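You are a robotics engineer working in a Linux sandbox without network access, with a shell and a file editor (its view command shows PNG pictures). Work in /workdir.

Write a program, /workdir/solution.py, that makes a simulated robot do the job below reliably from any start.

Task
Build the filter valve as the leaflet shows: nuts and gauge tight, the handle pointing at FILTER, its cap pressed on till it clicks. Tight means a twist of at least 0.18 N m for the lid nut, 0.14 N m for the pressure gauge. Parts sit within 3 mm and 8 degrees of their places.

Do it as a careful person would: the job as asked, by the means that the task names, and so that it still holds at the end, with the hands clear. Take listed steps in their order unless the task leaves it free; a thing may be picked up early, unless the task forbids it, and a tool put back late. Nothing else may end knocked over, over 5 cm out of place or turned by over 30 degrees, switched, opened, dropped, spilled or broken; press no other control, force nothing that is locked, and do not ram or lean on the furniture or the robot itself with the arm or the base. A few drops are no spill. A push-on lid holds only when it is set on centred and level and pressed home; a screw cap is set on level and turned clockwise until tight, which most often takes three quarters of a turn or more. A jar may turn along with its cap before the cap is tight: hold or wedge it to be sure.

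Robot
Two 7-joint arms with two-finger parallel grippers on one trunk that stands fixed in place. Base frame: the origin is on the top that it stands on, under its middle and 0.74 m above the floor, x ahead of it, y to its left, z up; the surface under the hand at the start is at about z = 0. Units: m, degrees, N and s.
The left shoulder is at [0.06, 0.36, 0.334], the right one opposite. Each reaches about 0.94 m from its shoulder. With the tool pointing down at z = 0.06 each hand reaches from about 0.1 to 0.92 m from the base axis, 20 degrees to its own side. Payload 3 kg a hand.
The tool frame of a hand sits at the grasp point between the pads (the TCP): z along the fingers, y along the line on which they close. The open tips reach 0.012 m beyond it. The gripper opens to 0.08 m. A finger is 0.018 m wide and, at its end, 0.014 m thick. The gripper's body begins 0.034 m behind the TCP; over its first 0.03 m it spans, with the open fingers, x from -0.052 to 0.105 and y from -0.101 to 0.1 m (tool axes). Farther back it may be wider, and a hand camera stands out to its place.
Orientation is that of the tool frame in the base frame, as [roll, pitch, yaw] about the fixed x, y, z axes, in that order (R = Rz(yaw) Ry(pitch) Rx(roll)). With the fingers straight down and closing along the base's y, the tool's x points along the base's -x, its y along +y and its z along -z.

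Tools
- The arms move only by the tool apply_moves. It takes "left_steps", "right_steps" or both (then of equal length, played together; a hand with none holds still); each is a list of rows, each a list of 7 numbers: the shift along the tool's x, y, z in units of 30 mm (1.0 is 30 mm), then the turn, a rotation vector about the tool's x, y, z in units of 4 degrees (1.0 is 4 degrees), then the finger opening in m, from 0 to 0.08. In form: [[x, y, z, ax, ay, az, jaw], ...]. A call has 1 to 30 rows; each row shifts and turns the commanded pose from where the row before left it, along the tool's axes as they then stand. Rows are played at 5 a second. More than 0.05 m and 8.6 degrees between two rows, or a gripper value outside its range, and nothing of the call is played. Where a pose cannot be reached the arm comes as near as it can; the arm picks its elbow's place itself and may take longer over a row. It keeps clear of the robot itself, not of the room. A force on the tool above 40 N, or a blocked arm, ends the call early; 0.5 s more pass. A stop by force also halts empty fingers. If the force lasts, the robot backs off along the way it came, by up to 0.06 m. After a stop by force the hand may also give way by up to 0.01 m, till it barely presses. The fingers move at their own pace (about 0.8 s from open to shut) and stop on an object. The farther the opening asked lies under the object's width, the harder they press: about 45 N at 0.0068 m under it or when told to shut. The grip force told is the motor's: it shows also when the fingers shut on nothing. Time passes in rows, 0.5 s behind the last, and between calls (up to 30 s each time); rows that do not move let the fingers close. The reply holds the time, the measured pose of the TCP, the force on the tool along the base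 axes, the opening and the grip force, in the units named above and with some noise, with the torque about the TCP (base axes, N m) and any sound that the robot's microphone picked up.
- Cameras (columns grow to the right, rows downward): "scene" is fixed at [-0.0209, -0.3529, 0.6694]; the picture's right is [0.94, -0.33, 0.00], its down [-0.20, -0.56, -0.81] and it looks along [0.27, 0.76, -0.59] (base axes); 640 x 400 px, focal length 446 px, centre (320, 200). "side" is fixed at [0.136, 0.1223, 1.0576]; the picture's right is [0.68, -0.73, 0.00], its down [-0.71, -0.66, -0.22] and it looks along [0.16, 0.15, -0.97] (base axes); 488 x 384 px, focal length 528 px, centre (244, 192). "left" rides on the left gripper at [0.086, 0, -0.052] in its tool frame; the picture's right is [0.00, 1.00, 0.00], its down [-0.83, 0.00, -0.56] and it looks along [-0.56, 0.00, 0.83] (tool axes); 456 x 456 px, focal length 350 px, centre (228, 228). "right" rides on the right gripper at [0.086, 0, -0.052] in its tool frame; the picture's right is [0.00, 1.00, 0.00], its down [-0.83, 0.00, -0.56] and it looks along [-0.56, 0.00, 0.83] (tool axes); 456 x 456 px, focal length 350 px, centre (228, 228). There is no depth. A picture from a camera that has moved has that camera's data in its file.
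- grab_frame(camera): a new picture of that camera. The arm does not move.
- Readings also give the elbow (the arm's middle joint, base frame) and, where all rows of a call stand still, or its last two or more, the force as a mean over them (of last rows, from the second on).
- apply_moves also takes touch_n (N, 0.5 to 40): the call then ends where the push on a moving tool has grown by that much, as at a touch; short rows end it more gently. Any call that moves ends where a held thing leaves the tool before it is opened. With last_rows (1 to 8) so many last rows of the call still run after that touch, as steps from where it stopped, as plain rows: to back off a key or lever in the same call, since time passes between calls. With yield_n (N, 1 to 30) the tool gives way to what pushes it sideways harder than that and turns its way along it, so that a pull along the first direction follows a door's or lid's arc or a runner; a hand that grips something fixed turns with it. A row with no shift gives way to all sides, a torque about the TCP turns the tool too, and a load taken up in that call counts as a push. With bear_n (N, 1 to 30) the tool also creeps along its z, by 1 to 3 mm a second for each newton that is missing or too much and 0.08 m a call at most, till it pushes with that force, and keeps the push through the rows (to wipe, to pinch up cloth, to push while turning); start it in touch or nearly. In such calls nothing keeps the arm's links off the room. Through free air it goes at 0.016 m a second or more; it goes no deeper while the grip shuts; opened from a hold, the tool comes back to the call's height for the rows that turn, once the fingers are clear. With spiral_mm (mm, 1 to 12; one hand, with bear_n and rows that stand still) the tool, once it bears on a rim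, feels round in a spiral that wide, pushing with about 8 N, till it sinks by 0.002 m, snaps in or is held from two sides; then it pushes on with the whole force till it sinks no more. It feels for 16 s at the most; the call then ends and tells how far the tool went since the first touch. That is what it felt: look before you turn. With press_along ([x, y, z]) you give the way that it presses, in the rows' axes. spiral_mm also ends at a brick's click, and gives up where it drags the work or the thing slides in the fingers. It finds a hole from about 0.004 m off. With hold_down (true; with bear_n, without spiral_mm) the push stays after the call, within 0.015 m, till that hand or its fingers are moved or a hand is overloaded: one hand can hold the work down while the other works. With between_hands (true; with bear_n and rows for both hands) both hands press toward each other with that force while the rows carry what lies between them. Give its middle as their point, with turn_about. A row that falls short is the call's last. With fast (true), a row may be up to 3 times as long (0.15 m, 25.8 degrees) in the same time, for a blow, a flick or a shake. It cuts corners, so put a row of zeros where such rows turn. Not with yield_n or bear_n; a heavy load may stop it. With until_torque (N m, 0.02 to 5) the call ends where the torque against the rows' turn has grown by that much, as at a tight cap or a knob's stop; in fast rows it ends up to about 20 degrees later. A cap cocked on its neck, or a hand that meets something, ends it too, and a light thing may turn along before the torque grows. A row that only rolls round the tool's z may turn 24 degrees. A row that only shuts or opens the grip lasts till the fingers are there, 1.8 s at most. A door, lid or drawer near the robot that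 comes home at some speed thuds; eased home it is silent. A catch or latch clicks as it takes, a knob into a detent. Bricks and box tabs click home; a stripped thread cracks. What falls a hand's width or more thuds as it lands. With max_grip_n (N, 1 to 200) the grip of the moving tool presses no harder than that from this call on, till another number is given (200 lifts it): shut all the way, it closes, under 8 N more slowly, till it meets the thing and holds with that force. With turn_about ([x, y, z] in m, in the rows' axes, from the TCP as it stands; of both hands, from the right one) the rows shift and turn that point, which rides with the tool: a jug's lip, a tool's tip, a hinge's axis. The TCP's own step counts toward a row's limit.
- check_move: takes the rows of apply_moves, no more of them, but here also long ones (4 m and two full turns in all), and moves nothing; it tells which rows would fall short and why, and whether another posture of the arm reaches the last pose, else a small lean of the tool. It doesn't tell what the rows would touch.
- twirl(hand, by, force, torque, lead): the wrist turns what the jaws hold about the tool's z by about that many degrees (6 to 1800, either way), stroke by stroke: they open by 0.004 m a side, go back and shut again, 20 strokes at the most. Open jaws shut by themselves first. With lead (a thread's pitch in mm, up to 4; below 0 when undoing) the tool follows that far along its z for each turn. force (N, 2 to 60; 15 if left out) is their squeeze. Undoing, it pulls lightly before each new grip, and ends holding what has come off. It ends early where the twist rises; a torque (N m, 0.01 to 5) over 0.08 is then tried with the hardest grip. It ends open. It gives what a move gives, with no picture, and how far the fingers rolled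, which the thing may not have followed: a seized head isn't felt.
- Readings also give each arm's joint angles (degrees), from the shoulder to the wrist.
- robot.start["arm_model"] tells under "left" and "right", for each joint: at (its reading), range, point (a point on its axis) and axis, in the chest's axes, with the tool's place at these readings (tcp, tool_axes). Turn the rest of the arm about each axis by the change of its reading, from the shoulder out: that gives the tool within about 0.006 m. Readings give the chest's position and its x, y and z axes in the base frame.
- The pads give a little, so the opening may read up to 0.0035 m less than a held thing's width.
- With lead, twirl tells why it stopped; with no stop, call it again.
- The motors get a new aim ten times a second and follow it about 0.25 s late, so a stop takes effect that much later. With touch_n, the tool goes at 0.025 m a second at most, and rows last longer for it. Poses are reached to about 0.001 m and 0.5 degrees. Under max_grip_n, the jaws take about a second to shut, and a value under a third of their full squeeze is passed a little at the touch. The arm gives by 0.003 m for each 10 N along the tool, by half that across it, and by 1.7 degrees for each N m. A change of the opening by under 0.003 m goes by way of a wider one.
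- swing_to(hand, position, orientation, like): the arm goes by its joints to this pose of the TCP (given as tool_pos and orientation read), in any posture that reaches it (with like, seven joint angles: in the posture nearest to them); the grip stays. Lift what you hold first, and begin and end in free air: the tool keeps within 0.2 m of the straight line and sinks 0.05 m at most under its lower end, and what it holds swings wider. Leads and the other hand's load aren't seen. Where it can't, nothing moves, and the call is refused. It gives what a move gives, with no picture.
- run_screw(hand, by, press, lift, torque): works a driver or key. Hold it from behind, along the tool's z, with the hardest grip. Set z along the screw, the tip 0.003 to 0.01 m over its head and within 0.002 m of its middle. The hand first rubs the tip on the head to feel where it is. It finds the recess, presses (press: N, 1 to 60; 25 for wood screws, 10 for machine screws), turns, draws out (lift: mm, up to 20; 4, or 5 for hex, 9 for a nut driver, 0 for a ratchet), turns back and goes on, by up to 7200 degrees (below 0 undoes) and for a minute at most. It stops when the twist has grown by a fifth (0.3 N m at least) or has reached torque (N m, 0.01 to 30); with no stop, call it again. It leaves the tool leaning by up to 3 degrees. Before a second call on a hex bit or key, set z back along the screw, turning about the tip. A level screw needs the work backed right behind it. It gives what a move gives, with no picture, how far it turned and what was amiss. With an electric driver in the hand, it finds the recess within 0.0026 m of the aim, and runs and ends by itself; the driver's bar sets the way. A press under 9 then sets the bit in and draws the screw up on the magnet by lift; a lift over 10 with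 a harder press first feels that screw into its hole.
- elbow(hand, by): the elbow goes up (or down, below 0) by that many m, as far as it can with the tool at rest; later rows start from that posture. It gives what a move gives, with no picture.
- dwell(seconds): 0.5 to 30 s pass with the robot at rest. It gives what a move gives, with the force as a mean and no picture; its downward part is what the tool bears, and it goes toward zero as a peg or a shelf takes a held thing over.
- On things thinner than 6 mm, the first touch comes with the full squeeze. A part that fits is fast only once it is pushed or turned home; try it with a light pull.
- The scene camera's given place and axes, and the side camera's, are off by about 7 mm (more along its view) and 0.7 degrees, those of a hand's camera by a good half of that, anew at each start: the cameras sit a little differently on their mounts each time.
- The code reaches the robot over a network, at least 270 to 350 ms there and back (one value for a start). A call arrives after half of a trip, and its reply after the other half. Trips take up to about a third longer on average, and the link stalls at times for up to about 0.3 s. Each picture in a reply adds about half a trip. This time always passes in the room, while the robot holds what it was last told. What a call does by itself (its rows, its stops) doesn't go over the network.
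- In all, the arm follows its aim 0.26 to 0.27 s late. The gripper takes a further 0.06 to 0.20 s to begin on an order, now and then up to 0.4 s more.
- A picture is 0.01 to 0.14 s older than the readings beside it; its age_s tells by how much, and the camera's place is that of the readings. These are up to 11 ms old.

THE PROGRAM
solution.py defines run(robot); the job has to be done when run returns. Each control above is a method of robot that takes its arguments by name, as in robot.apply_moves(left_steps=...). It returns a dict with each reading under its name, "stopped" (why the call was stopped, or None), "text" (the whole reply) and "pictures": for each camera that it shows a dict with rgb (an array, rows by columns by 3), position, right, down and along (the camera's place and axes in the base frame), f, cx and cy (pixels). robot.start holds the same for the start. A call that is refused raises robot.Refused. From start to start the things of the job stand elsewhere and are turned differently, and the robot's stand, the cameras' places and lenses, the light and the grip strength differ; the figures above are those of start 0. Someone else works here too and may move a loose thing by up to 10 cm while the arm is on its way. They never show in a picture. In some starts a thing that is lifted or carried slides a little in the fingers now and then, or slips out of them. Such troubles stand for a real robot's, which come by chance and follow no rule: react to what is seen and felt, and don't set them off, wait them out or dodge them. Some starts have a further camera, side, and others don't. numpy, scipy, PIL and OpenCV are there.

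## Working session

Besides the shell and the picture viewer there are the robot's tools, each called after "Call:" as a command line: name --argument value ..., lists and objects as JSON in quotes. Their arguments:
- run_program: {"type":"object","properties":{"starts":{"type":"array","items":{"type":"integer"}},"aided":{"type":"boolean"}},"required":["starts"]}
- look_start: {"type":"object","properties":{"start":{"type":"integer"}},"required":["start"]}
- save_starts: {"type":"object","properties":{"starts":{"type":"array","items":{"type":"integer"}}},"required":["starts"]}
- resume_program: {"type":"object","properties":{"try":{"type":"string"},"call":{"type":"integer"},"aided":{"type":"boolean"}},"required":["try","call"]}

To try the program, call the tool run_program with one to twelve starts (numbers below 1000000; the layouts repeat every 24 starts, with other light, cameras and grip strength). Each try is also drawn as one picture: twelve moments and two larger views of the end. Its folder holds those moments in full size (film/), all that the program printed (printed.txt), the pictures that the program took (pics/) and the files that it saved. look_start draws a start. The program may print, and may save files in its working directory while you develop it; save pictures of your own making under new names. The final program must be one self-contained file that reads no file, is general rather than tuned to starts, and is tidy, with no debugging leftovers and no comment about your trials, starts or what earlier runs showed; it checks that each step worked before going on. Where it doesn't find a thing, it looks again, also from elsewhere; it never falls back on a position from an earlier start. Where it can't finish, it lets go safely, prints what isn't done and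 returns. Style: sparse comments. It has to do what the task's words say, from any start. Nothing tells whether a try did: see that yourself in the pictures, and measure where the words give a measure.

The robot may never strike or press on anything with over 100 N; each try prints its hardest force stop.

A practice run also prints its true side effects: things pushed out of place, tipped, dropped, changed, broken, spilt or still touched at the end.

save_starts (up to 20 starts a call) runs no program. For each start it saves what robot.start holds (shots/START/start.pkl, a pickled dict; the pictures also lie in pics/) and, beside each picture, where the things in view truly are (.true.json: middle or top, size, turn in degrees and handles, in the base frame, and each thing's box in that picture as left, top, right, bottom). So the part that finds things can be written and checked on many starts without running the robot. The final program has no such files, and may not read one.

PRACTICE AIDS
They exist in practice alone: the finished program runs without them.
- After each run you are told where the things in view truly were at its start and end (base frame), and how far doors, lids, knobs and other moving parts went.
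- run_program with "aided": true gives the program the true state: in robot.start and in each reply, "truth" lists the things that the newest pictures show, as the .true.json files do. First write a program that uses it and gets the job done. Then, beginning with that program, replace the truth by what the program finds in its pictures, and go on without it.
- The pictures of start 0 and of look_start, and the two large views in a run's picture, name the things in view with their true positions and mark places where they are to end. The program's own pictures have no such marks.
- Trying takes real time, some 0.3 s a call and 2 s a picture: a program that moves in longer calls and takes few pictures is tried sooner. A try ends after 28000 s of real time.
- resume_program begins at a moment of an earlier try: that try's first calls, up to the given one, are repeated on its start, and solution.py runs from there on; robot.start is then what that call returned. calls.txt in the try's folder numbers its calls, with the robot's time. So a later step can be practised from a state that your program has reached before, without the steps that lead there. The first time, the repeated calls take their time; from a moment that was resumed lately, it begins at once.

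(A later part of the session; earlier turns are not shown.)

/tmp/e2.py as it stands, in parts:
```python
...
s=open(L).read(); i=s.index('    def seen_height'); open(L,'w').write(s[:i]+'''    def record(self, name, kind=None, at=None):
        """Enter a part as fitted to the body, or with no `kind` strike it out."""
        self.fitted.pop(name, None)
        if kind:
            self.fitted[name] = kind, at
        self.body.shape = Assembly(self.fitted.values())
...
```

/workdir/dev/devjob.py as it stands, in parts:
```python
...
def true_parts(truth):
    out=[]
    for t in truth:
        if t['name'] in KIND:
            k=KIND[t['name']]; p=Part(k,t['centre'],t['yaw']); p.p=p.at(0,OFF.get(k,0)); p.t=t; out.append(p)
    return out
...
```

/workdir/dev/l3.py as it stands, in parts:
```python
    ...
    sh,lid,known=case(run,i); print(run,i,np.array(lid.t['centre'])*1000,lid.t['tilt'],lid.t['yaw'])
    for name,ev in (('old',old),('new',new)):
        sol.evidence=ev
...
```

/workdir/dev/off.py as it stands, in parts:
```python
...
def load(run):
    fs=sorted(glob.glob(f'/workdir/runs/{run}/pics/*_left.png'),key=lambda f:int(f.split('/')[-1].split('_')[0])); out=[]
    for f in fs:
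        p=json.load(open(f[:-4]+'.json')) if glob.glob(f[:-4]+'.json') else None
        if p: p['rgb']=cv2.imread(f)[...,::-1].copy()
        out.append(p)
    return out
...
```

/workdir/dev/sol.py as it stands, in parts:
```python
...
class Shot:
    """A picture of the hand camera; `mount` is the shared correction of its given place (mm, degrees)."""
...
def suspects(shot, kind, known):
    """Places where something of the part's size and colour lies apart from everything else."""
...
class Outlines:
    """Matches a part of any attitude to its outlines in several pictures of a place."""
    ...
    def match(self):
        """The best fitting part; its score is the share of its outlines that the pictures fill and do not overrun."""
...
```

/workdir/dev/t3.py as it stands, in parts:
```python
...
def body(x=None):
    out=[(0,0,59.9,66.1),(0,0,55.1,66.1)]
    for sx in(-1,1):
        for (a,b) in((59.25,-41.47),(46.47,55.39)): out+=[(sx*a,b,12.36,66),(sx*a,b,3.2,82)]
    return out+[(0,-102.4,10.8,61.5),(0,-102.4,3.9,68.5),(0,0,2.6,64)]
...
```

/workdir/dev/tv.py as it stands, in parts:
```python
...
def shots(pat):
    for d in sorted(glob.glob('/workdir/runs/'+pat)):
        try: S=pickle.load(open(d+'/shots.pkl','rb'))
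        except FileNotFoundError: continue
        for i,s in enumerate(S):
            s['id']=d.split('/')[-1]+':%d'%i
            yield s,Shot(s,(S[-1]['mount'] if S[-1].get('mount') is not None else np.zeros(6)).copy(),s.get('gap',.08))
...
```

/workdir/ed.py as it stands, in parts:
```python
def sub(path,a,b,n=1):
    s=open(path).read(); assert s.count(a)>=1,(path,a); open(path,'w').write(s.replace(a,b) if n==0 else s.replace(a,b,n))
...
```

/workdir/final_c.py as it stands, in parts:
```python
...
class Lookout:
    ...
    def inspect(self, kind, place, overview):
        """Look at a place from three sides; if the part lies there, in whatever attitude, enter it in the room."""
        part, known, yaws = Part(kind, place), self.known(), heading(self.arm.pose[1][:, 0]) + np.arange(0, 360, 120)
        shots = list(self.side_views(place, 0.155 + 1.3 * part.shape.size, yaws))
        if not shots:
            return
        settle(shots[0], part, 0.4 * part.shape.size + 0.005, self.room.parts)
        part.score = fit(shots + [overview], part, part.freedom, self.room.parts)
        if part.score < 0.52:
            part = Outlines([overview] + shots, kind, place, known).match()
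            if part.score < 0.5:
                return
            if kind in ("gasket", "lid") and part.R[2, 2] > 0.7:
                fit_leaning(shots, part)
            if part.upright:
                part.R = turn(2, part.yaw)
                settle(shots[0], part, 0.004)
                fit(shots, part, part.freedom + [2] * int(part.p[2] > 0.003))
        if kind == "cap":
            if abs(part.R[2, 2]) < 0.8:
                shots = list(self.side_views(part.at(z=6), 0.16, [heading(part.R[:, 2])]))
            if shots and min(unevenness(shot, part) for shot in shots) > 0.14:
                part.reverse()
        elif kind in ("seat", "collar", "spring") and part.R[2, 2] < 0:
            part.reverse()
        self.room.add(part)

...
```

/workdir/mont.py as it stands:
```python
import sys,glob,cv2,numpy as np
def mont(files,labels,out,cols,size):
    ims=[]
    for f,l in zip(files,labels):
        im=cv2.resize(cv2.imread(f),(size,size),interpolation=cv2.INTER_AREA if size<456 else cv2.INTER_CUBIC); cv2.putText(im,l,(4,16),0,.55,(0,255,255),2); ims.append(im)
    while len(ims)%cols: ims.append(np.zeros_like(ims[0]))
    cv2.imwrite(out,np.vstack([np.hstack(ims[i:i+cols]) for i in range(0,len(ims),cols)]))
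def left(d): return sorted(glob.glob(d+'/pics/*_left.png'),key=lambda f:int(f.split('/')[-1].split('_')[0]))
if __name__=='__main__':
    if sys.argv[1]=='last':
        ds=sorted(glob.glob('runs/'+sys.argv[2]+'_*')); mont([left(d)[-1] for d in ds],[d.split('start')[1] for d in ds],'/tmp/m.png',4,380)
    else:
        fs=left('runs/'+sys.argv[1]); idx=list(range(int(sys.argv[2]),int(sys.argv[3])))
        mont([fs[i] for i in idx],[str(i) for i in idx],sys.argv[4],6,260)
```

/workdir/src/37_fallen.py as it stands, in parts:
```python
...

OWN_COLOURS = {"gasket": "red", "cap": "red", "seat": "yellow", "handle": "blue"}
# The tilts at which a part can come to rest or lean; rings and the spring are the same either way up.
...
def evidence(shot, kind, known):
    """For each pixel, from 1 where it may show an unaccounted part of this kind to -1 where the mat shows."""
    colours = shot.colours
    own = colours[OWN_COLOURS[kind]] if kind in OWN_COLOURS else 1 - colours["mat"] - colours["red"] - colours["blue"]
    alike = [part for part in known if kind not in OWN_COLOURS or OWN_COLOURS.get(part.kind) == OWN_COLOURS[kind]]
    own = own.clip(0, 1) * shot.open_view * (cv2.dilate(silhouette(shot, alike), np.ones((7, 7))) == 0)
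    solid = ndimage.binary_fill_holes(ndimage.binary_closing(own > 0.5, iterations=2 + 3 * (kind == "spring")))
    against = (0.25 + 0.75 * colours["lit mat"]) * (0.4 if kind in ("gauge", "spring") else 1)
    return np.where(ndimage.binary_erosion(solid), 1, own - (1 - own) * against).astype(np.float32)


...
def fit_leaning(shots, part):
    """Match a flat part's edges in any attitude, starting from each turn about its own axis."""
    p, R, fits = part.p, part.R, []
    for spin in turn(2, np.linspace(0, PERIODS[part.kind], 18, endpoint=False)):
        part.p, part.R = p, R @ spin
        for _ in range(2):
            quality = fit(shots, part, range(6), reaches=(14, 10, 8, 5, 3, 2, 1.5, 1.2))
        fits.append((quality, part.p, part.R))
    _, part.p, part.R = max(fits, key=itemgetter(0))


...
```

View /tmp/m.png

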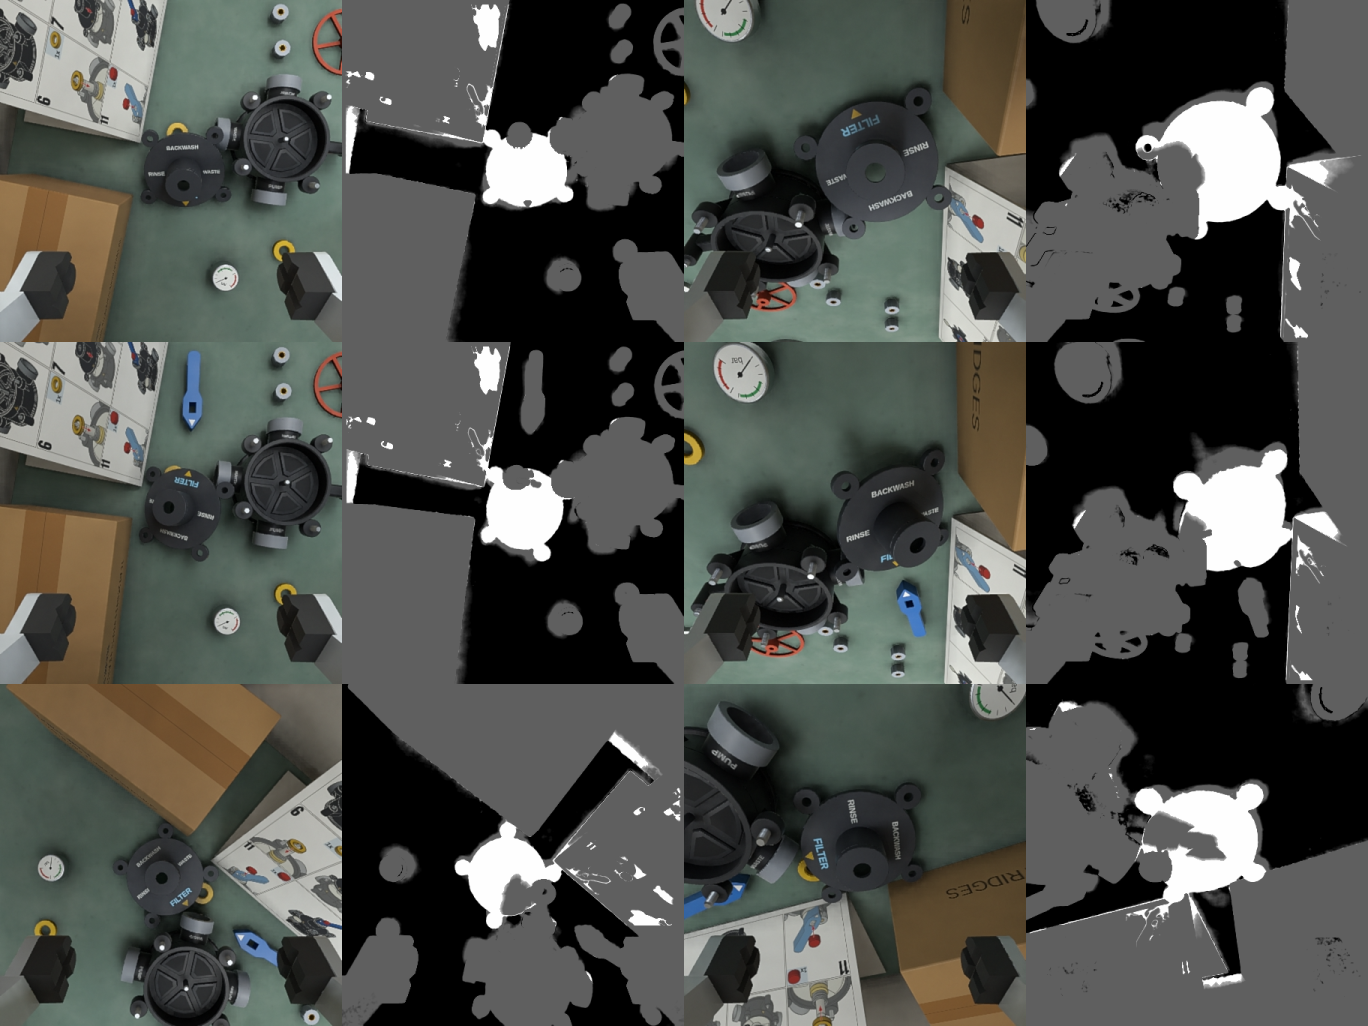

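```bash
cd /workdir; cat > e.py <<'E'
from ed import *
X='/workdir/src/37_fallen.py'
sub(X,'"handle": "blue"}','"handle": "blue", "lid": "dark"}')
sub(X,'''    alike = [part for part in known if kind not in OWN_COLOURS or OWN_COLOURS.get(part.kind) == OWN_COLOURS[kind]]
''','''    alike = [part for part in known if OWN_COLOURS.get(kind) in (None, OWN_COLOURS.get(part.kind, "dark"))]
''')
sub(X,'''starting from each turn about its own axis."""''','''from each turn about its own axis; returns the quality."""''')
sub(X,'''    _, part.p, part.R = max(fits, key=itemgetter(0))
''','''    quality, part.p, part.R = max(fits, key=itemgetter(0))
    return quality
''')
sub(L,'''            if kind in ("gasket", "lid") and part.R[2, 2] > 0.7:
                fit_leaning(shots, part)
''','')
sub(L,'''            if part.score < 0.5:
''','''            if kind in ("gasket", "lid") and part.R[2, 2] > 0.7:
                part.score = (part.score + fit_leaning(shots, part)) / 2
            if part.score < 0.5:
''')
E
python e.py; sh build.sh; python final.py; cp solution.py final_c.py; sed -n '/def inspect/,/def find_body/p' final_c.py; grep -l "dropped lid\|dropped gasket" runs/*/log.txt; grep -h -A1 "dropped lid\|dropped gasket" runs/*/log.txt | cut -c1-150
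cd dev; sed -e "s/(('old',old),('new',new))/(('now',old),)/" -e '/direct edges/d' -e "/g=Part('lid',place)/d" l3.py > l4.py; python l4.py | cut -c1-130
```

```text
2215 lines; longest 125 ; over 125: 0
    def inspect(self, kind, place, overview):
        """Look at a place from three sides; if the part lies there, in whatever attitude, enter it in the room."""
        part, known, yaws = Part(kind, place), self.known(), heading(self.arm.pose[1][:, 0]) + np.arange(0, 360, 120)
        shots = list(self.side_views(place, 0.155 + 1.3 * part.shape.size, yaws))
        if not shots:
            return
        settle(shots[0], part, 0.4 * part.shape.size + 0.005, self.room.parts)
        part.score = fit(shots + [overview], part, part.freedom, self.room.parts)
        if part.score < 0.52:
            part = Outlines([overview] + shots, kind, place, known).match()
            if kind in ("gasket", "lid") and part.R[2, 2] > 0.7:
                part.score = (part.score + fit_leaning(shots, part)) / 2
            if part.score < 0.5:
                return
            if part.upright:
                part.R = turn(2, part.yaw)
                settle(shots[0], part, 0.004)
                fit(shots, part, part.freedom + [2] * int(part.p[2] > 0.003))
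        if kind == "cap":
            if abs(part.R[2, 2]) < 0.8:
                shots = list(self.side_views(part.at(z=6), 0.16, [heading(part.R[:, 2])]))
            if shots and min(unevenness(shot, part) for shot in shots) > 0.14:
                part.reverse()
        elif kind in ("seat", "collar", "spring") and part.R[2, 2] < 0:
            part.reverse()
        self.room.add(part)

    def find_body(self):
runs/029_start32/log.txt
runs/029_start41/log.txt
#258/33 dropped lid 90 [0.376 0.144 0.12] thud
#261/34 TRUTH lid {"centre": [0.382, 0.145, 0.034], "tilt": 136, "foot_top_z": [-0.03, 0.099]}
--
#289/38 dropped gasket 120 [0.184 -0.096 0.13] thud
#294/39 TRUTH gasket {"centre": [0.118, 0.009, 0.009], "tilt": 0, "foot_top_z": [0.0, 0.017]}
--
#253/38 dropped lid 130 [0.28 5.55e-16 0.13] thud
#256/39 TRUTH lid {"centre": [0.32, -0.096, 0.04], "tilt": 132, "foot_top_z": [-0.026, 0.106]}
--
#317/46 dropped gasket 60 [0.472 0.768 0.11] thud
#320/47 TRUTH gasket {"centre": [0.516, 0.72, 0.009], "tilt": 0, "foot_top_z": [0.0, 0.017]}
036_start2 35 [496. 350.  48.] 24 -168.0
  now [494.45 348.43  48.28] [-0.09  0.33  0.94] 0.74 edges [496.02 350.09  48.27] tilt 24.2 yaw -168 q 0.77 | suspects [[595.0, 1
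036_start5 40 [360. 252.  36.] 9 -60.0
  now [359.9  252.74  37.11] [ 0.07 -0.14  0.99] 0.93 edges [360.27 252.27  36.17] tilt 9.3 yaw -60 q 0.75 | suspects [[358.0, 253
037_start1 18 [363. 793.  42.] 18 0.0
  now [360.11 791.4   47.07] [-0.34  0.    0.94] 0.62 edges [362.51 792.01  42.54] tilt 17.9 yaw 0 q 0.78 | suspects [[266.0, 1149
037_start2 22 [511. 342.  47.] 23 -5.0
  now [510.65 340.1   47.07] [ 0.34 -0.03  0.94] 0.79 edges [510.93 341.39  46.83] tilt 22.9 yaw -5 q 0.75 | suspects [[599.0, 98.
037_start2 28 [505. 359.  32.] 5 -11.0
  now [505.43 356.34  28.  ] [0. 0. 1.] 0.50 edges [505.56 357.99  31.71] tilt 4.7 yaw -11 q 0.73 | suspects [[501.0, 365.0], [650
037_start2 32 [505. 359.  32.] 5 -11.0
  now [506.53 358.08  28.  ] [0. 0. 1.] 0.54 edges [505.36 358.06  32.04] tilt 4.7 yaw -11 q 0.72 | suspects [[500.0, 366.0], [566
037_start2 36 [505. 359.  32.] 5 -11.0
  now [506.73 358.81  28.  ] [0. 0. 1.] 0.61 edges [505.46 358.12  31.94] tilt 4.7 yaw -11 q 0.70 | suspects [[567.0, 103.0], [504
037_start2 40 [505. 359.  32.] 5 -11.0
  now [504.75 356.77  28.  ] [0. 0. 1.] 0.50 edges [505.5  358.13  32.06] tilt 4.7 yaw -11 q 0.74 | suspects [[630.0, 93.0], [500.
```

```bash
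cd /workdir/dev; cat > l5.py <<'E'
import pickle,sol
from sol import *
from devjob import true_parts
np.set_printoptions(precision=2,suppress=True,linewidth=160)
for run,i,kind in (('029_start32',34,'lid'),('029_start41',39,'lid'),('029_start32',39,'gasket'),('029_start41',47,'gasket')):
    S=pickle.load(open(f'/workdir/runs/{run}/shots.pkl','rb'))
    sh=[Shot(s,S[i]['mount'],s['gap']) for s in S[i:i+4]]
    T=[p for s in S[i:i+4] for p in true_parts(s['truth'])]
    me=[p for p in T if p.kind==kind][-1]; known=list({(p.kind,round(p.p[0],2),round(p.p[1],2)):p for p in T if p.kind!=kind}.values())
    c=np.array(me.t['centre']); pl=suspects(sh[0],kind,known)
    print(run,kind,c*1000,me.t['tilt'],'suspects',np.round(pl[:,:2]*1000).tolist())
    place=min(pl,key=lambda p:np.linalg.norm(p-c)) if len(pl) else c
    g=Outlines(sh,kind,place,known).match(); a=f'   {g.middle*1000} tilt {np.degrees(np.arccos(g.R[2,2])):.0f} s {g.score:.2f}'
    if g.R[2,2]>.7: q=fit_leaning(sh[1:],g); a+=f' edges {g.middle*1000} tilt {np.degrees(np.arccos(g.R[2,2])):.1f} q {q:.2f}'
    print(a)
E
python l5.py; cd ..; cmp solution.py final_c.py && python -c "import solution; print('imports')"
```

```text
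029_start32 lid [382. 145.  34.] 136 suspects [[598.0, 273.0], [380.0, 149.0]]
   [382.72 142.99  36.49] tilt 134 s 0.87
029_start41 lid [320. -96.  40.] 132 suspects [[332.0, -103.0], [23.0, -0.0]]
   [320.77 -96.4   39.62] tilt 134 s 0.83
029_start32 gasket [118.   9.   9.] 0 suspects [[118.0, 9.0]]
   [117.94  10.23   8.5 ] tilt 0 s 0.99 edges [118.11   9.7    8.39] tilt 0.1 q 0.95
029_start41 gasket [516. 720.   9.] 0 suspects [[516.0, 720.0]]
   [516.47 719.51   8.5 ] tilt 0 s 0.84 edges [516.31 719.39   8.74] tilt 0.3 q 0.91
imports
```

Call:
run_program --starts '[480,508,534,564,622,705,833,1010,2407,5005]'

```text
start 480: the program ran to its end; ended at 1674 s after 805 calls; force stops 0; side effects: none; picture: runs/038_start480/film.png
truly, at the start (base frame, m): filter valve body middle [0.436, 0.539, 0.041], turned -86.0 degrees; spider gasket middle [0.197, 0.358, 0.009], turned -171.0 degrees; valve rotor middle [0.221, 0.105, 0.05], turned 103.0 degrees; spring seat middle [0.172, 0.626, 0.004], turned 78.0 degrees; spring seat middle [0.321, 0.69, 0.004], turned 128.0 degrees; valve spring middle [0.331, 0.008, 0.01], turned -5.0 degrees; valve lid middle [0.417, 0.169, 0.028], turned -120.0 degrees; thrust collar middle [0.104, 0.206, 0.004], turned -20.0 degrees; valve handle middle [0.525, 0.353, 0.009], turned 164.0 degrees; lid nut middle [0.278, 0.486, 0.008], turned 141.0 degrees; lid nut middle [0.388, 0.369, 0.008], turned 36.0 degrees; lid nut middle [0.352, 0.297, 0.008], turned 70.0 degrees; lid nut middle [0.315, 0.343, 0.008], turned 92.0 degrees; stem cap middle [0.269, 0.615, 0.006], turned -45.0 degrees; pressure gauge middle [0.391, 0.729, 0.015], turned 167.0 degrees; carton of backwash hose middle [0.655, -0.1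, 0.04], turned -92.0 degrees
truly, at the end (base frame, m): filter valve body middle [0.365, 0.08, 0.041], turned 149.0 degrees; spider gasket middle [0.36, 0.072, 0.053], turned 77.0 degrees; valve rotor middle [0.36, 0.072, 0.099], turned 148.0 degrees; spring seat middle [0.361, 0.072, 0.104], turned 40.0 degrees; valve spring middle [0.362, 0.072, 0.09], turned -35.0 degrees; valve lid middle [0.358, 0.068, 0.088], turned 149.0 degrees; thrust collar middle [0.36, 0.072, 0.12], turned 77.0 degrees; valve handle middle [0.346, 0.049, 0.133], turned 148.0 degrees; lid nut middle [0.331, 0.137, 0.082], turned -150.0 degrees; lid nut middle [0.432, 0.076, 0.082], turned -175.0 degrees; lid nut middle [0.292, 0.048, 0.082], turned 171.0 degrees; lid nut middle [0.371, 0.0, 0.082], turned 174.0 degrees; stem cap middle [0.36, 0.072, 0.149], turned 166.0 degrees; pressure gauge middle [0.413, 0.159, 0.077], turned 77.0 degrees; yellow brush ring middle [0.26, -0.8, 0.009], turned -35.0 degrees; blue brush ring middle [0.26, -0.7, 0.009], turned -79.0 degrees
Trying again, because the rotor has been moved.
Trying again, because a part slipped out of the fingers.
Nut 4 is tight at 0.28 N m.
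Nut 3 is tight at 0.37 N m.
Nut 2 is tight at 0.27 N m.
Nut 1 is tight at 0.41 N m.
Gauge is tight at 0.21 N m.
Trying again, because the handle cannot be reached.
The cap has clicked.
The filter valve is built.

start 508: the program ran to its end; ended at 1645 s after 808 calls; force stops 0; side effects: none; picture: runs/038_start508/film.png
truly, at the start (base frame, m): filter valve body middle [0.321, 0.62, 0.041], turned -90.0 degrees; spider gasket middle [0.222, 0.435, 0.009], turned -65.0 degrees; valve rotor middle [0.141, 0.167, 0.05], turned -64.0 degrees; spring seat middle [0.11, 0.635, 0.004], turned 134.0 degrees; spring seat middle [0.08, 0.506, 0.004], turned 60.0 degrees; valve spring middle [0.471, 0.532, 0.01], turned 173.0 degrees; valve lid middle [0.388, 0.238, 0.028], turned -11.0 degrees; thrust collar middle [0.253, 0.244, 0.004], turned 0.0 degrees; valve handle middle [0.446, 0.437, 0.009], turned 177.0 degrees; lid nut middle [0.328, 0.422, 0.008], turned -84.0 degrees; lid nut middle [0.325, 0.347, 0.008], turned -64.0 degrees; lid nut middle [0.326, 0.489, 0.008], turned 5.0 degrees; lid nut middle [0.381, 0.413, 0.008], turned -102.0 degrees; stem cap middle [0.163, 0.567, 0.006], turned -99.0 degrees; pressure gauge middle [0.403, 0.761, 0.015], turned 16.0 degrees; carton of backwash hose middle [0.605, 0.0, 0.04], turned -92.0 degrees
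truly, at the end (base frame, m): filter valve body middle [0.319, 0.063, 0.041], turned 149.0 degrees; spider gasket middle [0.314, 0.055, 0.053], turned 76.0 degrees; spring seat middle [0.314, 0.054, 0.104], turned 34.0 degrees; valve spring middle [0.315, 0.056, 0.09], turned 74.0 degrees; valve lid middle [0.311, 0.051, 0.088], turned 149.0 degrees; thrust collar middle [0.314, 0.055, 0.12], turned -117.0 degrees; valve handle middle [0.3, 0.032, 0.133], turned 149.0 degrees; lid nut middle [0.386, 0.06, 0.082], turned -2.0 degrees; lid nut middle [0.246, 0.032, 0.082], turned -108.0 degrees; lid nut middle [0.286, 0.121, 0.082], turned -115.0 degrees; lid nut middle [0.325, -0.016, 0.082], turned 13.0 degrees; stem cap middle [0.314, 0.055, 0.149], turned -28.0 degrees; pressure gauge middle [0.368, 0.142, 0.077], turned -74.0 degrees; filter valve leaflet middle [0.614, 0.45, 0.133], turned -90.0 degrees; blue brush ring middle [0.31, -0.7, 0.009], turned -46.0 degrees; yellow brush ring middle [0.21, -0.7, 0.009], turned -35.0 degrees
Trying again, because a part slipped out of the fingers.
Nut 4 is tight at 0.25 N m.
Nut 3 is tight at 0.31 N m.
Nut 2 is tight at 0.32 N m.
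Nut 1 is tight at 0.31 N m.
Gauge is tight at 0.24 N m.
The cap has clicked.
The filter valve is built.

start 534: the program ran to its end; ended at 1605 s after 763 calls; force stops 0; side effects: none; picture: runs/038_start534/film.png
truly, at the start (base frame, m): filter valve body middle [0.427, 0.3, 0.041], turned -90.0 degrees; spider gasket middle [0.277, 0.084, 0.009], turned -72.0 degrees; valve rotor middle [0.249, -0.171, 0.05], turned -74.0 degrees; spring seat middle [0.24, 0.426, 0.004], turned -36.0 degrees; spring seat middle [0.138, 0.11, 0.004], turned 89.0 degrees; valve spring middle [0.305, -0.039, 0.01], turned 116.0 degrees; valve lid middle [0.443, -0.217, 0.028], turned 179.0 degrees; thrust collar middle [0.071, 0.077, 0.004], turned -147.0 degrees; valve handle middle [0.491, 0.104, 0.009], turned 170.0 degrees; lid nut middle [0.267, 0.193, 0.008], turned -60.0 degrees; lid nut middle [0.384, 0.052, 0.008], turned -144.0 degrees; lid nut middle [0.39, 0.121, 0.008], turned 55.0 degrees; lid nut middle [0.435, 0.012, 0.008], turned -80.0 degrees; stem cap middle [0.149, 0.246, 0.006], turned 39.0 degrees; pressure gauge middle [0.406, 0.501, 0.015], turned -154.0 degrees; filter valve leaflet middle [0.663, 0.077, 0.133], turned -89.0 degrees
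truly, at the end (base frame, m): filter valve body middle [0.3, 0.049, 0.041], turned 165.0 degrees; spider gasket middle [0.297, 0.04, 0.053], turned -123.0 degrees; valve rotor middle [0.297, 0.04, 0.099], turned 165.0 degrees; spring seat middle [0.297, 0.04, 0.077], turned 29.0 degrees; spring seat middle [0.297, 0.04, 0.104], turned -159.0 degrees; valve spring middle [0.296, 0.039, 0.09], turned 55.0 degrees; valve lid middle [0.295, 0.037, 0.088], turned 165.0 degrees; thrust collar middle [0.297, 0.04, 0.12], turned -7.0 degrees; valve handle middle [0.29, 0.014, 0.133], turned 165.0 degrees; lid nut middle [0.365, 0.065, 0.082], turned -10.0 degrees; lid nut middle [0.238, -0.001, 0.082], turned 41.0 degrees; lid nut middle [0.251, 0.095, 0.082], turned 15.0 degrees; lid nut middle [0.327, -0.025, 0.082], turned -82.0 degrees; stem cap middle [0.297, 0.04, 0.149], turned -94.0 degrees; pressure gauge middle [0.324, 0.139, 0.077], turned 137.0 degrees; carton of filter cartridges middle [0.655, 0.51, 0.06], turned -87.0 degrees
Nut 4 is tight at 0.29 N m.
Nut 3 is tight at 0.36 N m.
Nut 2 is tight at 0.25 N m.
Nut 1 is tight at 0.26 N m.
Gauge is tight at 0.24 N m.
The cap has clicked.
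The filter valve is built.

start 564: the program ran to its end; ended at 1641 s after 801 calls; force stops 0; side effects: none; picture: runs/038_start564/film.png
truly, at the start (base frame, m): filter valve body middle [0.321, 0.22, 0.041], turned -90.0 degrees; spider gasket middle [0.191, -0.021, 0.009], turned -24.0 degrees; valve rotor middle [0.23, -0.19, 0.05], turned 17.0 degrees; spring seat middle [0.144, 0.261, 0.004], turned -20.0 degrees; spring seat middle [0.179, 0.104, 0.004], turned 119.0 degrees; valve spring middle [0.028, -0.098, 0.01], turned 18.0 degrees; valve lid middle [0.399, -0.265, 0.028], turned -89.0 degrees; thrust collar middle [0.091, 0.113, 0.004], turned -141.0 degrees; valve handle middle [0.456, 0.028, 0.009], turned 160.0 degrees; lid nut middle [0.32, 0.065, 0.008], turned -86.0 degrees; lid nut middle [0.302, -0.031, 0.008], turned -26.0 degrees; lid nut middle [0.382, 0.07, 0.008], turned -90.0 degrees; lid nut middle [0.456, -0.079, 0.008], turned 167.0 degrees; stem cap middle [0.256, 0.361, 0.006], turned -128.0 degrees; pressure gauge middle [0.403, 0.438, 0.015], turned -57.0 degrees; carton of filter cartridges middle [0.605, 0.46, 0.06], turned -87.0 degrees
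truly, at the end (base frame, m): filter valve body middle [0.259, -0.193, 0.041], turned -146.0 degrees; spider gasket middle [0.264, -0.201, 0.053], turned -2.0 degrees; valve rotor middle [0.264, -0.201, 0.099], turned 34.0 degrees; spring seat middle [0.264, -0.2, 0.104], turned 97.0 degrees; spring seat middle [0.264, -0.201, 0.077], turned 110.0 degrees; valve spring middle [0.264, -0.201, 0.09], turned 37.0 degrees; valve lid middle [0.266, -0.204, 0.088], turned -146.0 degrees; thrust collar middle [0.264, -0.2, 0.12], turned 89.0 degrees; valve handle middle [0.28, -0.223, 0.133], turned -144.0 degrees; lid nut middle [0.29, -0.133, 0.082], turned 163.0 degrees; lid nut middle [0.333, -0.22, 0.082], turned -91.0 degrees; lid nut middle [0.192, -0.199, 0.082], turned -150.0 degrees; lid nut middle [0.257, -0.272, 0.082], turned -68.0 degrees; stem cap middle [0.264, -0.201, 0.149], turned -62.0 degrees; pressure gauge middle [0.207, -0.116, 0.077], turned -97.0 degrees; carton of filter cartridges middle [0.605, 0.46, 0.06], turned -87.0 degrees
Trying again, because the rotor has been moved.
Nut 4 is tight at 0.32 N m.
Nut 3 is tight at 0.32 N m.
Nut 2 is tight at 0.26 N m.
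Nut 1 is tight at 0.30 N m.
Gauge is tight at 0.32 N m.
Trying again, because the handle cannot be reached.
The cap has clicked.
The filter valve is built.

start 622: the program ran to its end; ended at 1691 s after 819 calls; force stops 0; side effects: none; picture: runs/038_start622/film.png
truly, at the start (base frame, m): filter valve body middle [0.31, 0.635, 0.041], turned -86.0 degrees; spider gasket middle [0.208, 0.454, 0.009], turned 76.0 degrees; valve rotor middle [0.156, 0.175, 0.05], turned 149.0 degrees; spring seat middle [0.15, 0.695, 0.004], turned 164.0 degrees; spring seat middle [0.237, 0.796, 0.004], turned 150.0 degrees; valve spring middle [0.06, 0.484, 0.01], turned 126.0 degrees; valve lid middle [0.349, 0.188, 0.028], turned 161.0 degrees; thrust collar middle [0.174, 0.291, 0.004], turned 78.0 degrees; valve handle middle [0.463, 0.487, 0.009], turned -179.0 degrees; lid nut middle [0.387, 0.429, 0.008], turned -85.0 degrees; lid nut middle [0.349, 0.474, 0.008], turned -97.0 degrees; lid nut middle [0.404, 0.498, 0.008], turned -33.0 degrees; lid nut middle [0.398, 0.347, 0.008], turned -111.0 degrees; stem cap middle [0.036, 0.666, 0.006], turned -70.0 degrees; pressure gauge middle [0.403, 0.776, 0.015], turned -104.0 degrees; carton of backwash hose middle [0.605, 0.0, 0.04], turned -92.0 degrees
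truly, at the end (base frame, m): filter valve body middle [0.319, 0.061, 0.041], turned 149.0 degrees; valve rotor middle [0.314, 0.053, 0.099], turned 149.0 degrees; spring seat middle [0.315, 0.053, 0.104], turned 41.0 degrees; spring seat middle [0.315, 0.053, 0.077], turned 25.0 degrees; valve spring middle [0.313, 0.051, 0.09], turned 42.0 degrees; valve lid middle [0.312, 0.05, 0.088], turned 149.0 degrees; thrust collar middle [0.315, 0.053, 0.12], turned -99.0 degrees; valve handle middle [0.3, 0.03, 0.133], turned 149.0 degrees; lid nut middle [0.326, -0.018, 0.082], turned 64.0 degrees; lid nut middle [0.386, 0.059, 0.082], turned -1.0 degrees; lid nut middle [0.285, 0.119, 0.082], turned -172.0 degrees; lid nut middle [0.246, 0.029, 0.082], turned -19.0 degrees; stem cap middle [0.314, 0.053, 0.149], turned -33.0 degrees; pressure gauge middle [0.366, 0.141, 0.077], turned 176.0 degrees; filter valve leaflet middle [0.603, 0.456, 0.133], turned -93.0 degrees; blue brush ring middle [0.31, -0.7, 0.009], turned -46.0 degrees
Nut 4 is tight at 0.28 N m.
Nut 3 is tight at 0.25 N m.
Nut 2 is tight at 0.25 N m.
Nut 1 is tight at 0.32 N m.
Gauge is tight at 0.52 N m.
Trying again, because the collar did not go into its place.
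The cap has clicked.
The filter valve is built.

start 705: the program ran to its end; ended at 1598 s after 780 calls; force stops 0; side effects: none; picture: runs/038_start705/film.png
truly, at the start (base frame, m): filter valve body middle [0.371, 0.27, 0.041], turned -90.0 degrees; spider gasket middle [0.089, 0.151, 0.009], turned 127.0 degrees; valve rotor middle [0.228, -0.112, 0.05], turned 15.0 degrees; spring seat middle [0.324, -0.003, 0.004], turned -70.0 degrees; spring seat middle [0.153, 0.274, 0.004], turned 51.0 degrees; valve spring middle [0.215, 0.164, 0.01], turned -127.0 degrees; valve lid middle [0.455, -0.187, 0.028], turned 67.0 degrees; thrust collar middle [0.131, 0.01, 0.004], turned -90.0 degrees; valve handle middle [0.505, 0.07, 0.009], turned 28.0 degrees; lid nut middle [0.225, 0.237, 0.008], turned 118.0 degrees; lid nut middle [0.341, 0.096, 0.008], turned 48.0 degrees; lid nut middle [0.413, 0.105, 0.008], turned -94.0 degrees; lid nut middle [0.42, 0.057, 0.008], turned -85.0 degrees; stem cap middle [0.197, 0.349, 0.006], turned -172.0 degrees; pressure gauge middle [0.385, 0.421, 0.015], turned -107.0 degrees; filter valve leaflet middle [0.664, 0.1, 0.133], turned -90.0 degrees
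truly, at the end (base frame, m): filter valve body middle [0.354, -0.167, 0.041], turned 107.0 degrees; valve rotor middle [0.345, -0.169, 0.099], turned -72.0 degrees; spring seat middle [0.345, -0.169, 0.077], turned 168.0 degrees; spring seat middle [0.345, -0.169, 0.104], turned 37.0 degrees; valve spring middle [0.345, -0.167, 0.09], turned 92.0 degrees; valve lid middle [0.341, -0.17, 0.088], turned 107.0 degrees; thrust collar middle [0.345, -0.169, 0.12], turned -94.0 degrees; valve handle middle [0.32, -0.177, 0.133], turned 108.0 degrees; lid nut middle [0.402, -0.213, 0.082], turned -170.0 degrees; lid nut middle [0.306, -0.23, 0.082], turned 83.0 degrees; lid nut middle [0.366, -0.101, 0.082], turned 57.0 degrees; lid nut middle [0.278, -0.142, 0.082], turned 45.0 degrees; stem cap middle [0.345, -0.169, 0.149], turned 46.0 degrees; pressure gauge middle [0.442, -0.139, 0.077], turned 88.0 degrees; carton of filter cartridges middle [0.655, 0.51, 0.06], turned -87.0 degrees; climbing ring middle [0.26, -0.65, 0.008], turned -90.0 degrees
Nut 4 is tight at 0.30 N m.
Nut 3 is tight at 0.34 N m.
Nut 2 is tight at 0.38 N m.
Nut 1 is tight at 0.31 N m.
Gauge is tight at 0.24 N m.
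Trying again, because the handle cannot be reached.
The cap has clicked.
The filter valve is built.

start 833: the program ran to its end; ended at 1636 s after 780 calls; force stops 0; side effects: none; picture: runs/038_start833/film.png
truly, at the start (base frame, m): filter valve body middle [0.362, 0.592, 0.041], turned -94.0 degrees; spider gasket middle [0.281, 0.372, 0.009], turned -98.0 degrees; valve rotor middle [0.261, 0.098, 0.05], turned 111.0 degrees; spring seat middle [0.15, 0.625, 0.004], turned 32.0 degrees; spring seat middle [0.138, 0.451, 0.004], turned 132.0 degrees; valve spring middle [0.331, 0.221, 0.01], turned -81.0 degrees; valve lid middle [0.483, 0.229, 0.028], turned 86.0 degrees; thrust collar middle [0.179, 0.326, 0.004], turned 73.0 degrees; valve handle middle [0.534, 0.403, 0.009], turned 179.0 degrees; lid nut middle [0.375, 0.43, 0.008], turned -42.0 degrees; lid nut middle [0.375, 0.366, 0.008], turned -90.0 degrees; lid nut middle [0.448, 0.42, 0.008], turned -116.0 degrees; lid nut middle [0.442, 0.358, 0.008], turned 17.0 degrees; stem cap middle [0.217, 0.529, 0.006], turned -53.0 degrees; pressure gauge middle [0.39, 0.751, 0.015], turned 108.0 degrees; carton of backwash hose middle [0.655, -0.05, 0.04], turned -92.0 degrees
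truly, at the end (base frame, m): filter valve body middle [0.384, 0.142, 0.041], turned 134.0 degrees; spider gasket middle [0.377, 0.136, 0.053], turned -10.0 degrees; valve rotor middle [0.377, 0.136, 0.099], turned -47.0 degrees; spring seat middle [0.377, 0.135, 0.104], turned 12.0 degrees; valve spring middle [0.377, 0.136, 0.09], turned 44.0 degrees; valve lid middle [0.374, 0.133, 0.088], turned 134.0 degrees; thrust collar middle [0.377, 0.135, 0.12], turned 68.0 degrees; valve handle middle [0.357, 0.118, 0.133], turned 132.0 degrees; lid nut middle [0.366, 0.206, 0.082], turned 178.0 degrees; lid nut middle [0.37, 0.064, 0.082], turned -69.0 degrees; lid nut middle [0.448, 0.122, 0.082], turned -18.0 degrees; lid nut middle [0.306, 0.13, 0.082], turned 170.0 degrees; stem cap middle [0.377, 0.136, 0.149], turned -2.0 degrees; pressure gauge middle [0.45, 0.207, 0.077], turned 30.0 degrees; yellow brush ring middle [0.26, -0.75, 0.009], turned -35.0 degrees; filter valve leaflet middle [0.664, 0.4, 0.133], turned -90.0 degrees
Nut 4 is tight at 0.28 N m.
Nut 3 is tight at 0.29 N m.
Nut 2 is tight at 0.35 N m.
Nut 1 is tight at 0.29 N m.
Gauge is tight at 0.21 N m.
Trying again, because the handle cannot be reached.
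The cap has clicked.
The filter valve is built.

start 1010: the program ran to its end; ended at 1616 s after 765 calls; force stops 0; side effects: none; picture: runs/038_start1010/film.png
truly, at the start (base frame, m): filter valve body middle [0.356, 0.276, 0.041], turned -87.0 degrees; spider gasket middle [0.275, 0.095, 0.009], turned -70.0 degrees; valve rotor middle [0.246, -0.128, 0.05], turned -40.0 degrees; spring seat middle [0.523, 0.288, 0.004], turned -11.0 degrees; spring seat middle [0.312, 0.444, 0.004], turned -168.0 degrees; valve spring middle [0.063, 0.123, 0.01], turned -32.0 degrees; valve lid middle [0.431, -0.203, 0.028], turned -7.0 degrees; thrust collar middle [0.141, 0.134, 0.004], turned -83.0 degrees; valve handle middle [0.517, 0.152, 0.009], turned -172.0 degrees; lid nut middle [0.377, 0.129, 0.008], turned 109.0 degrees; lid nut middle [0.485, 0.032, 0.008], turned -89.0 degrees; lid nut middle [0.39, 0.074, 0.008], turned -77.0 degrees; lid nut middle [0.479, -0.034, 0.008], turned 83.0 degrees; stem cap middle [0.169, 0.307, 0.006], turned -151.0 degrees; pressure gauge middle [0.404, 0.495, 0.015], turned 173.0 degrees; carton of filter cartridges middle [0.655, 0.51, 0.06], turned -87.0 degrees
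truly, at the end (base frame, m): filter valve body middle [0.25, 0.001, 0.041], turned 174.0 degrees; spider gasket middle [0.248, -0.009, 0.053], turned -42.0 degrees; valve rotor middle [0.248, -0.009, 0.099], turned -6.0 degrees; spring seat middle [0.248, -0.008, 0.104], turned -66.0 degrees; spring seat middle [0.248, -0.008, 0.077], turned -46.0 degrees; valve spring middle [0.248, -0.008, 0.09], turned 29.0 degrees; valve lid middle [0.248, -0.013, 0.088], turned 174.0 degrees; thrust collar middle [0.248, -0.009, 0.12], turned 141.0 degrees; valve handle middle [0.245, -0.036, 0.133], turned 174.0 degrees; lid nut middle [0.194, 0.038, 0.082], turned 48.0 degrees; lid nut middle [0.289, -0.069, 0.082], turned -70.0 degrees; lid nut middle [0.312, 0.026, 0.082], turned 127.0 degrees; lid nut middle [0.197, -0.059, 0.082], turned -53.0 degrees; stem cap middle [0.248, -0.009, 0.149], turned 70.0 degrees; pressure gauge middle [0.259, 0.093, 0.077], turned 108.0 degrees; carton of filter cartridges middle [0.655, 0.51, 0.06], turned -87.0 degrees
Nut 4 is tight at 0.29 N m.
Nut 3 is tight at 0.35 N m.
Nut 2 is tight at 0.28 N m.
Nut 1 is tight at 0.26 N m.
Gauge is tight at 0.24 N m.
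Trying again, because the handle cannot be reached.
The cap has clicked.
The filter valve is built.

start 2407: the program ran to its end; ended at 1627 s after 766 calls; force stops 0; side effects: none; picture: runs/038_start2407/film.png
truly, at the start (base frame, m): filter valve body middle [0.345, 0.599, 0.041], turned -74.0 degrees; spider gasket middle [0.202, 0.398, 0.009], turned -84.0 degrees; valve rotor middle [0.167, 0.084, 0.05], turned 144.0 degrees; spring seat middle [0.502, 0.777, 0.004], turned -91.0 degrees; spring seat middle [0.218, 0.231, 0.004], turned 65.0 degrees; valve spring middle [0.512, 0.559, 0.01], turned 89.0 degrees; valve lid middle [0.439, 0.174, 0.028], turned -95.0 degrees; thrust collar middle [0.316, 0.278, 0.004], turned 130.0 degrees; valve handle middle [0.511, 0.334, 0.009], turned -174.0 degrees; lid nut middle [0.336, 0.432, 0.008], turned -94.0 degrees; lid nut middle [0.323, 0.373, 0.008], turned -109.0 degrees; lid nut middle [0.447, 0.44, 0.008], turned -66.0 degrees; lid nut middle [0.398, 0.299, 0.008], turned -87.0 degrees; stem cap middle [0.125, 0.542, 0.006], turned 42.0 degrees; pressure gauge middle [0.507, 0.65, 0.015], turned -72.0 degrees; carton of backwash hose middle [0.655, -0.05, 0.04], turned -92.0 degrees
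truly, at the end (base frame, m): filter valve body middle [0.364, 0.11, 0.041], turned 150.0 degrees; spider gasket middle [0.36, 0.102, 0.053], turned 6.0 degrees; valve rotor middle [0.36, 0.102, 0.099], turned -29.0 degrees; spring seat middle [0.36, 0.102, 0.077], turned 132.0 degrees; spring seat middle [0.36, 0.102, 0.104], turned 151.0 degrees; valve spring middle [0.36, 0.104, 0.09], turned -28.0 degrees; valve lid middle [0.358, 0.098, 0.088], turned 150.0 degrees; thrust collar middle [0.36, 0.101, 0.12], turned -41.0 degrees; valve handle middle [0.347, 0.078, 0.133], turned 150.0 degrees; lid nut middle [0.329, 0.167, 0.082], turned 151.0 degrees; lid nut middle [0.372, 0.031, 0.082], turned -164.0 degrees; lid nut middle [0.431, 0.108, 0.082], turned 159.0 degrees; lid nut middle [0.292, 0.077, 0.082], turned 15.0 degrees; stem cap middle [0.36, 0.102, 0.149], turned 82.0 degrees; pressure gauge middle [0.411, 0.19, 0.077], turned -152.0 degrees; yellow brush ring middle [0.26, -0.75, 0.009], turned -35.0 degrees
Trying again, because the gasket did not go into its place.
Nut 4 is tight at 0.25 N m.
Nut 3 is tight at 0.37 N m.
Nut 2 is tight at 0.30 N m.
Nut 1 is tight at 0.28 N m.
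Gauge is tight at 0.21 N m.
The cap has clicked.
The filter valve is built.

start 5005: the program ran to its end; ended at 1635 s after 806 calls; force stops 0; side effects: none; picture: runs/038_start5005/film.png
truly, at the start (base frame, m): filter valve body middle [0.371, 0.57, 0.041], turned -90.0 degrees; spider gasket middle [0.139, 0.517, 0.009], turned 0.0 degrees; valve rotor middle [0.241, 0.142, 0.05], turned 118.0 degrees; spring seat middle [0.522, 0.674, 0.004], turned 77.0 degrees; spring seat middle [0.348, 0.782, 0.004], turned 32.0 degrees; valve spring middle [0.228, 0.457, 0.01], turned -47.0 degrees; valve lid middle [0.415, 0.206, 0.028], turned 92.0 degrees; thrust collar middle [0.218, 0.368, 0.004], turned -123.0 degrees; valve handle middle [0.524, 0.481, 0.009], turned 169.0 degrees; lid nut middle [0.31, 0.431, 0.008], turned 93.0 degrees; lid nut middle [0.388, 0.443, 0.008], turned -61.0 degrees; lid nut middle [0.464, 0.423, 0.008], turned 166.0 degrees; lid nut middle [0.398, 0.381, 0.008], turned -80.0 degrees; stem cap middle [0.215, 0.738, 0.006], turned 177.0 degrees; pressure gauge middle [0.485, 0.738, 0.015], turned 101.0 degrees; carton of backwash hose middle [0.655, -0.05, 0.04], turned -92.0 degrees
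truly, at the end (base frame, m): filter valve body middle [0.43, 0.223, 0.041], turned 135.0 degrees; spider gasket middle [0.423, 0.216, 0.053], turned -9.0 degrees; valve rotor middle [0.423, 0.217, 0.099], turned -43.0 degrees; spring seat middle [0.423, 0.217, 0.077], turned -47.0 degrees; spring seat middle [0.423, 0.216, 0.104], turned -92.0 degrees; valve spring middle [0.424, 0.219, 0.09], turned 69.0 degrees; valve lid middle [0.42, 0.213, 0.088], turned 135.0 degrees; thrust collar middle [0.424, 0.216, 0.12], turned -131.0 degrees; valve handle middle [0.405, 0.197, 0.133], turned 136.0 degrees; lid nut middle [0.411, 0.287, 0.082], turned -11.0 degrees; lid nut middle [0.352, 0.21, 0.082], turned -148.0 degrees; lid nut middle [0.495, 0.204, 0.082], turned -89.0 degrees; lid nut middle [0.417, 0.145, 0.082], turned 164.0 degrees; stem cap middle [0.423, 0.217, 0.149], turned 47.0 degrees; pressure gauge middle [0.496, 0.288, 0.077], turned 22.0 degrees; yellow brush ring middle [0.26, -0.75, 0.009], turned -35.0 degrees
Trying again, because a part slipped out of the fingers.
Trying again, because a part slipped out of the fingers.
Trying again, because the nut has been moved.
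Nut 4 is tight at 0.26 N m.
Nut 3 is tight at 0.26 N m.
Nut 2 is tight at 0.26 N m.
Nut 1 is tight at 0.28 N m.
Gauge is tight at 0.23 N m.
The cap has clicked.
The filter valve is built.
```

```bash
cd /workdir; cmp solution.py final_c.py && echo same; python mont.py last 038; python - <<'E'
import numpy as np
# true end poses as reported: body(x,y,yaw), lid(x,y,yaw), handle(x,y,yaw), cap, collar, gauge, nuts
D={480:((365,80,149),(358,68,149),(346,49,148),(360,72),(360,72),(413,159),[(331,137),(432,76),(292,48),(371,0)]),
508:((319,63,149),(311,51,149),(300,32,149),(314,55),(314,55),(368,142),[(386,60),(246,32),(286,121),(325,-16)]),
534:((300,49,165),(295,37,165),(290,14,165),(297,40),(297,40),(324,139),[(365,65),(238,-1),(251,95),(327,-25)]),
564:((259,-193,-146),(266,-204,-146),(280,-223,-144),(264,-201),(264,-200),(207,-116),[(290,-133),(333,-220),(192,-199),(257,-272)]),
622:((319,61,149),(312,50,149),(300,30,149),(314,53),(315,53),(366,141),[(326,-18),(386,59),(285,119),(246,29)]),
705:((354,-167,107),(341,-170,107),(320,-177,108),(345,-169),(345,-169),(442,-139),[(402,-213),(306,-230),(366,-101),(278,-142)]),
833:((384,142,134),(374,133,134),(357,118,132),(377,136),(377,135),(450,207),[(366,206),(370,64),(448,122),(306,130)]),
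1010:((250,1,174),(248,-13,174),(245,-36,174),(248,-9),(248,-9),(259,93),[(194,38),(289,-69),(312,26),(197,-59)]),
2407:((364,110,150),(358,98,150),(347,78,150),(360,102),(360,101),(411,190),[(329,167),(372,31),(431,108),(292,77)]),
5005:((430,223,135),(420,213,135),(405,197,136),(423,217),(424,216),(496,288),[(411,287),(352,210),(495,204),(417,145)])}
S=np.array([(59.25,-41.47),(-59.25,-41.47),(-46.47,55.39),(46.47,55.39)])
for k,(b,l,h,c,co,g,ns) in D.items():
    a=np.radians(b[2]); R=np.array([[np.cos(a),-np.sin(a)],[np.sin(a),np.cos(a)]]); o=np.array(b[:2])+R@[0,9.5]
    e=lambda p,q:np.linalg.norm((np.array(p[:2])-o)@R-q,axis=-1).min()
    print(k,'worst offset mm %.1f'%max(e(l,[0,3.5]),e(h,[0,27.75]),e(c,[0,0]),e(co,[0,0]),e(g,[0,-102.4]),*[e(n,S) for n in ns]),'lid turn',l[2]-b[2],'handle turn',h[2]-b[2])
E
grep -il "crack" runs/038_*/printed.txt runs/038_*/calls.txt
```

```text
same
480 worst offset mm 1.0 lid turn 0 handle turn -1
508 worst offset mm 1.6 lid turn 0 handle turn 0
534 worst offset mm 1.7 lid turn 0 handle turn 0
564 worst offset mm 1.1 lid turn 0 handle turn 2
622 worst offset mm 1.1 lid turn 0 handle turn 0
705 worst offset mm 1.9 lid turn 0 handle turn 1
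833 worst offset mm 1.9 lid turn 0 handle turn -2
1010 worst offset mm 1.2 lid turn 0 handle turn 0
2407 worst offset mm 1.6 lid turn 0 handle turn 0
5005 worst offset mm 1.4 lid turn 0 handle turn 1
```

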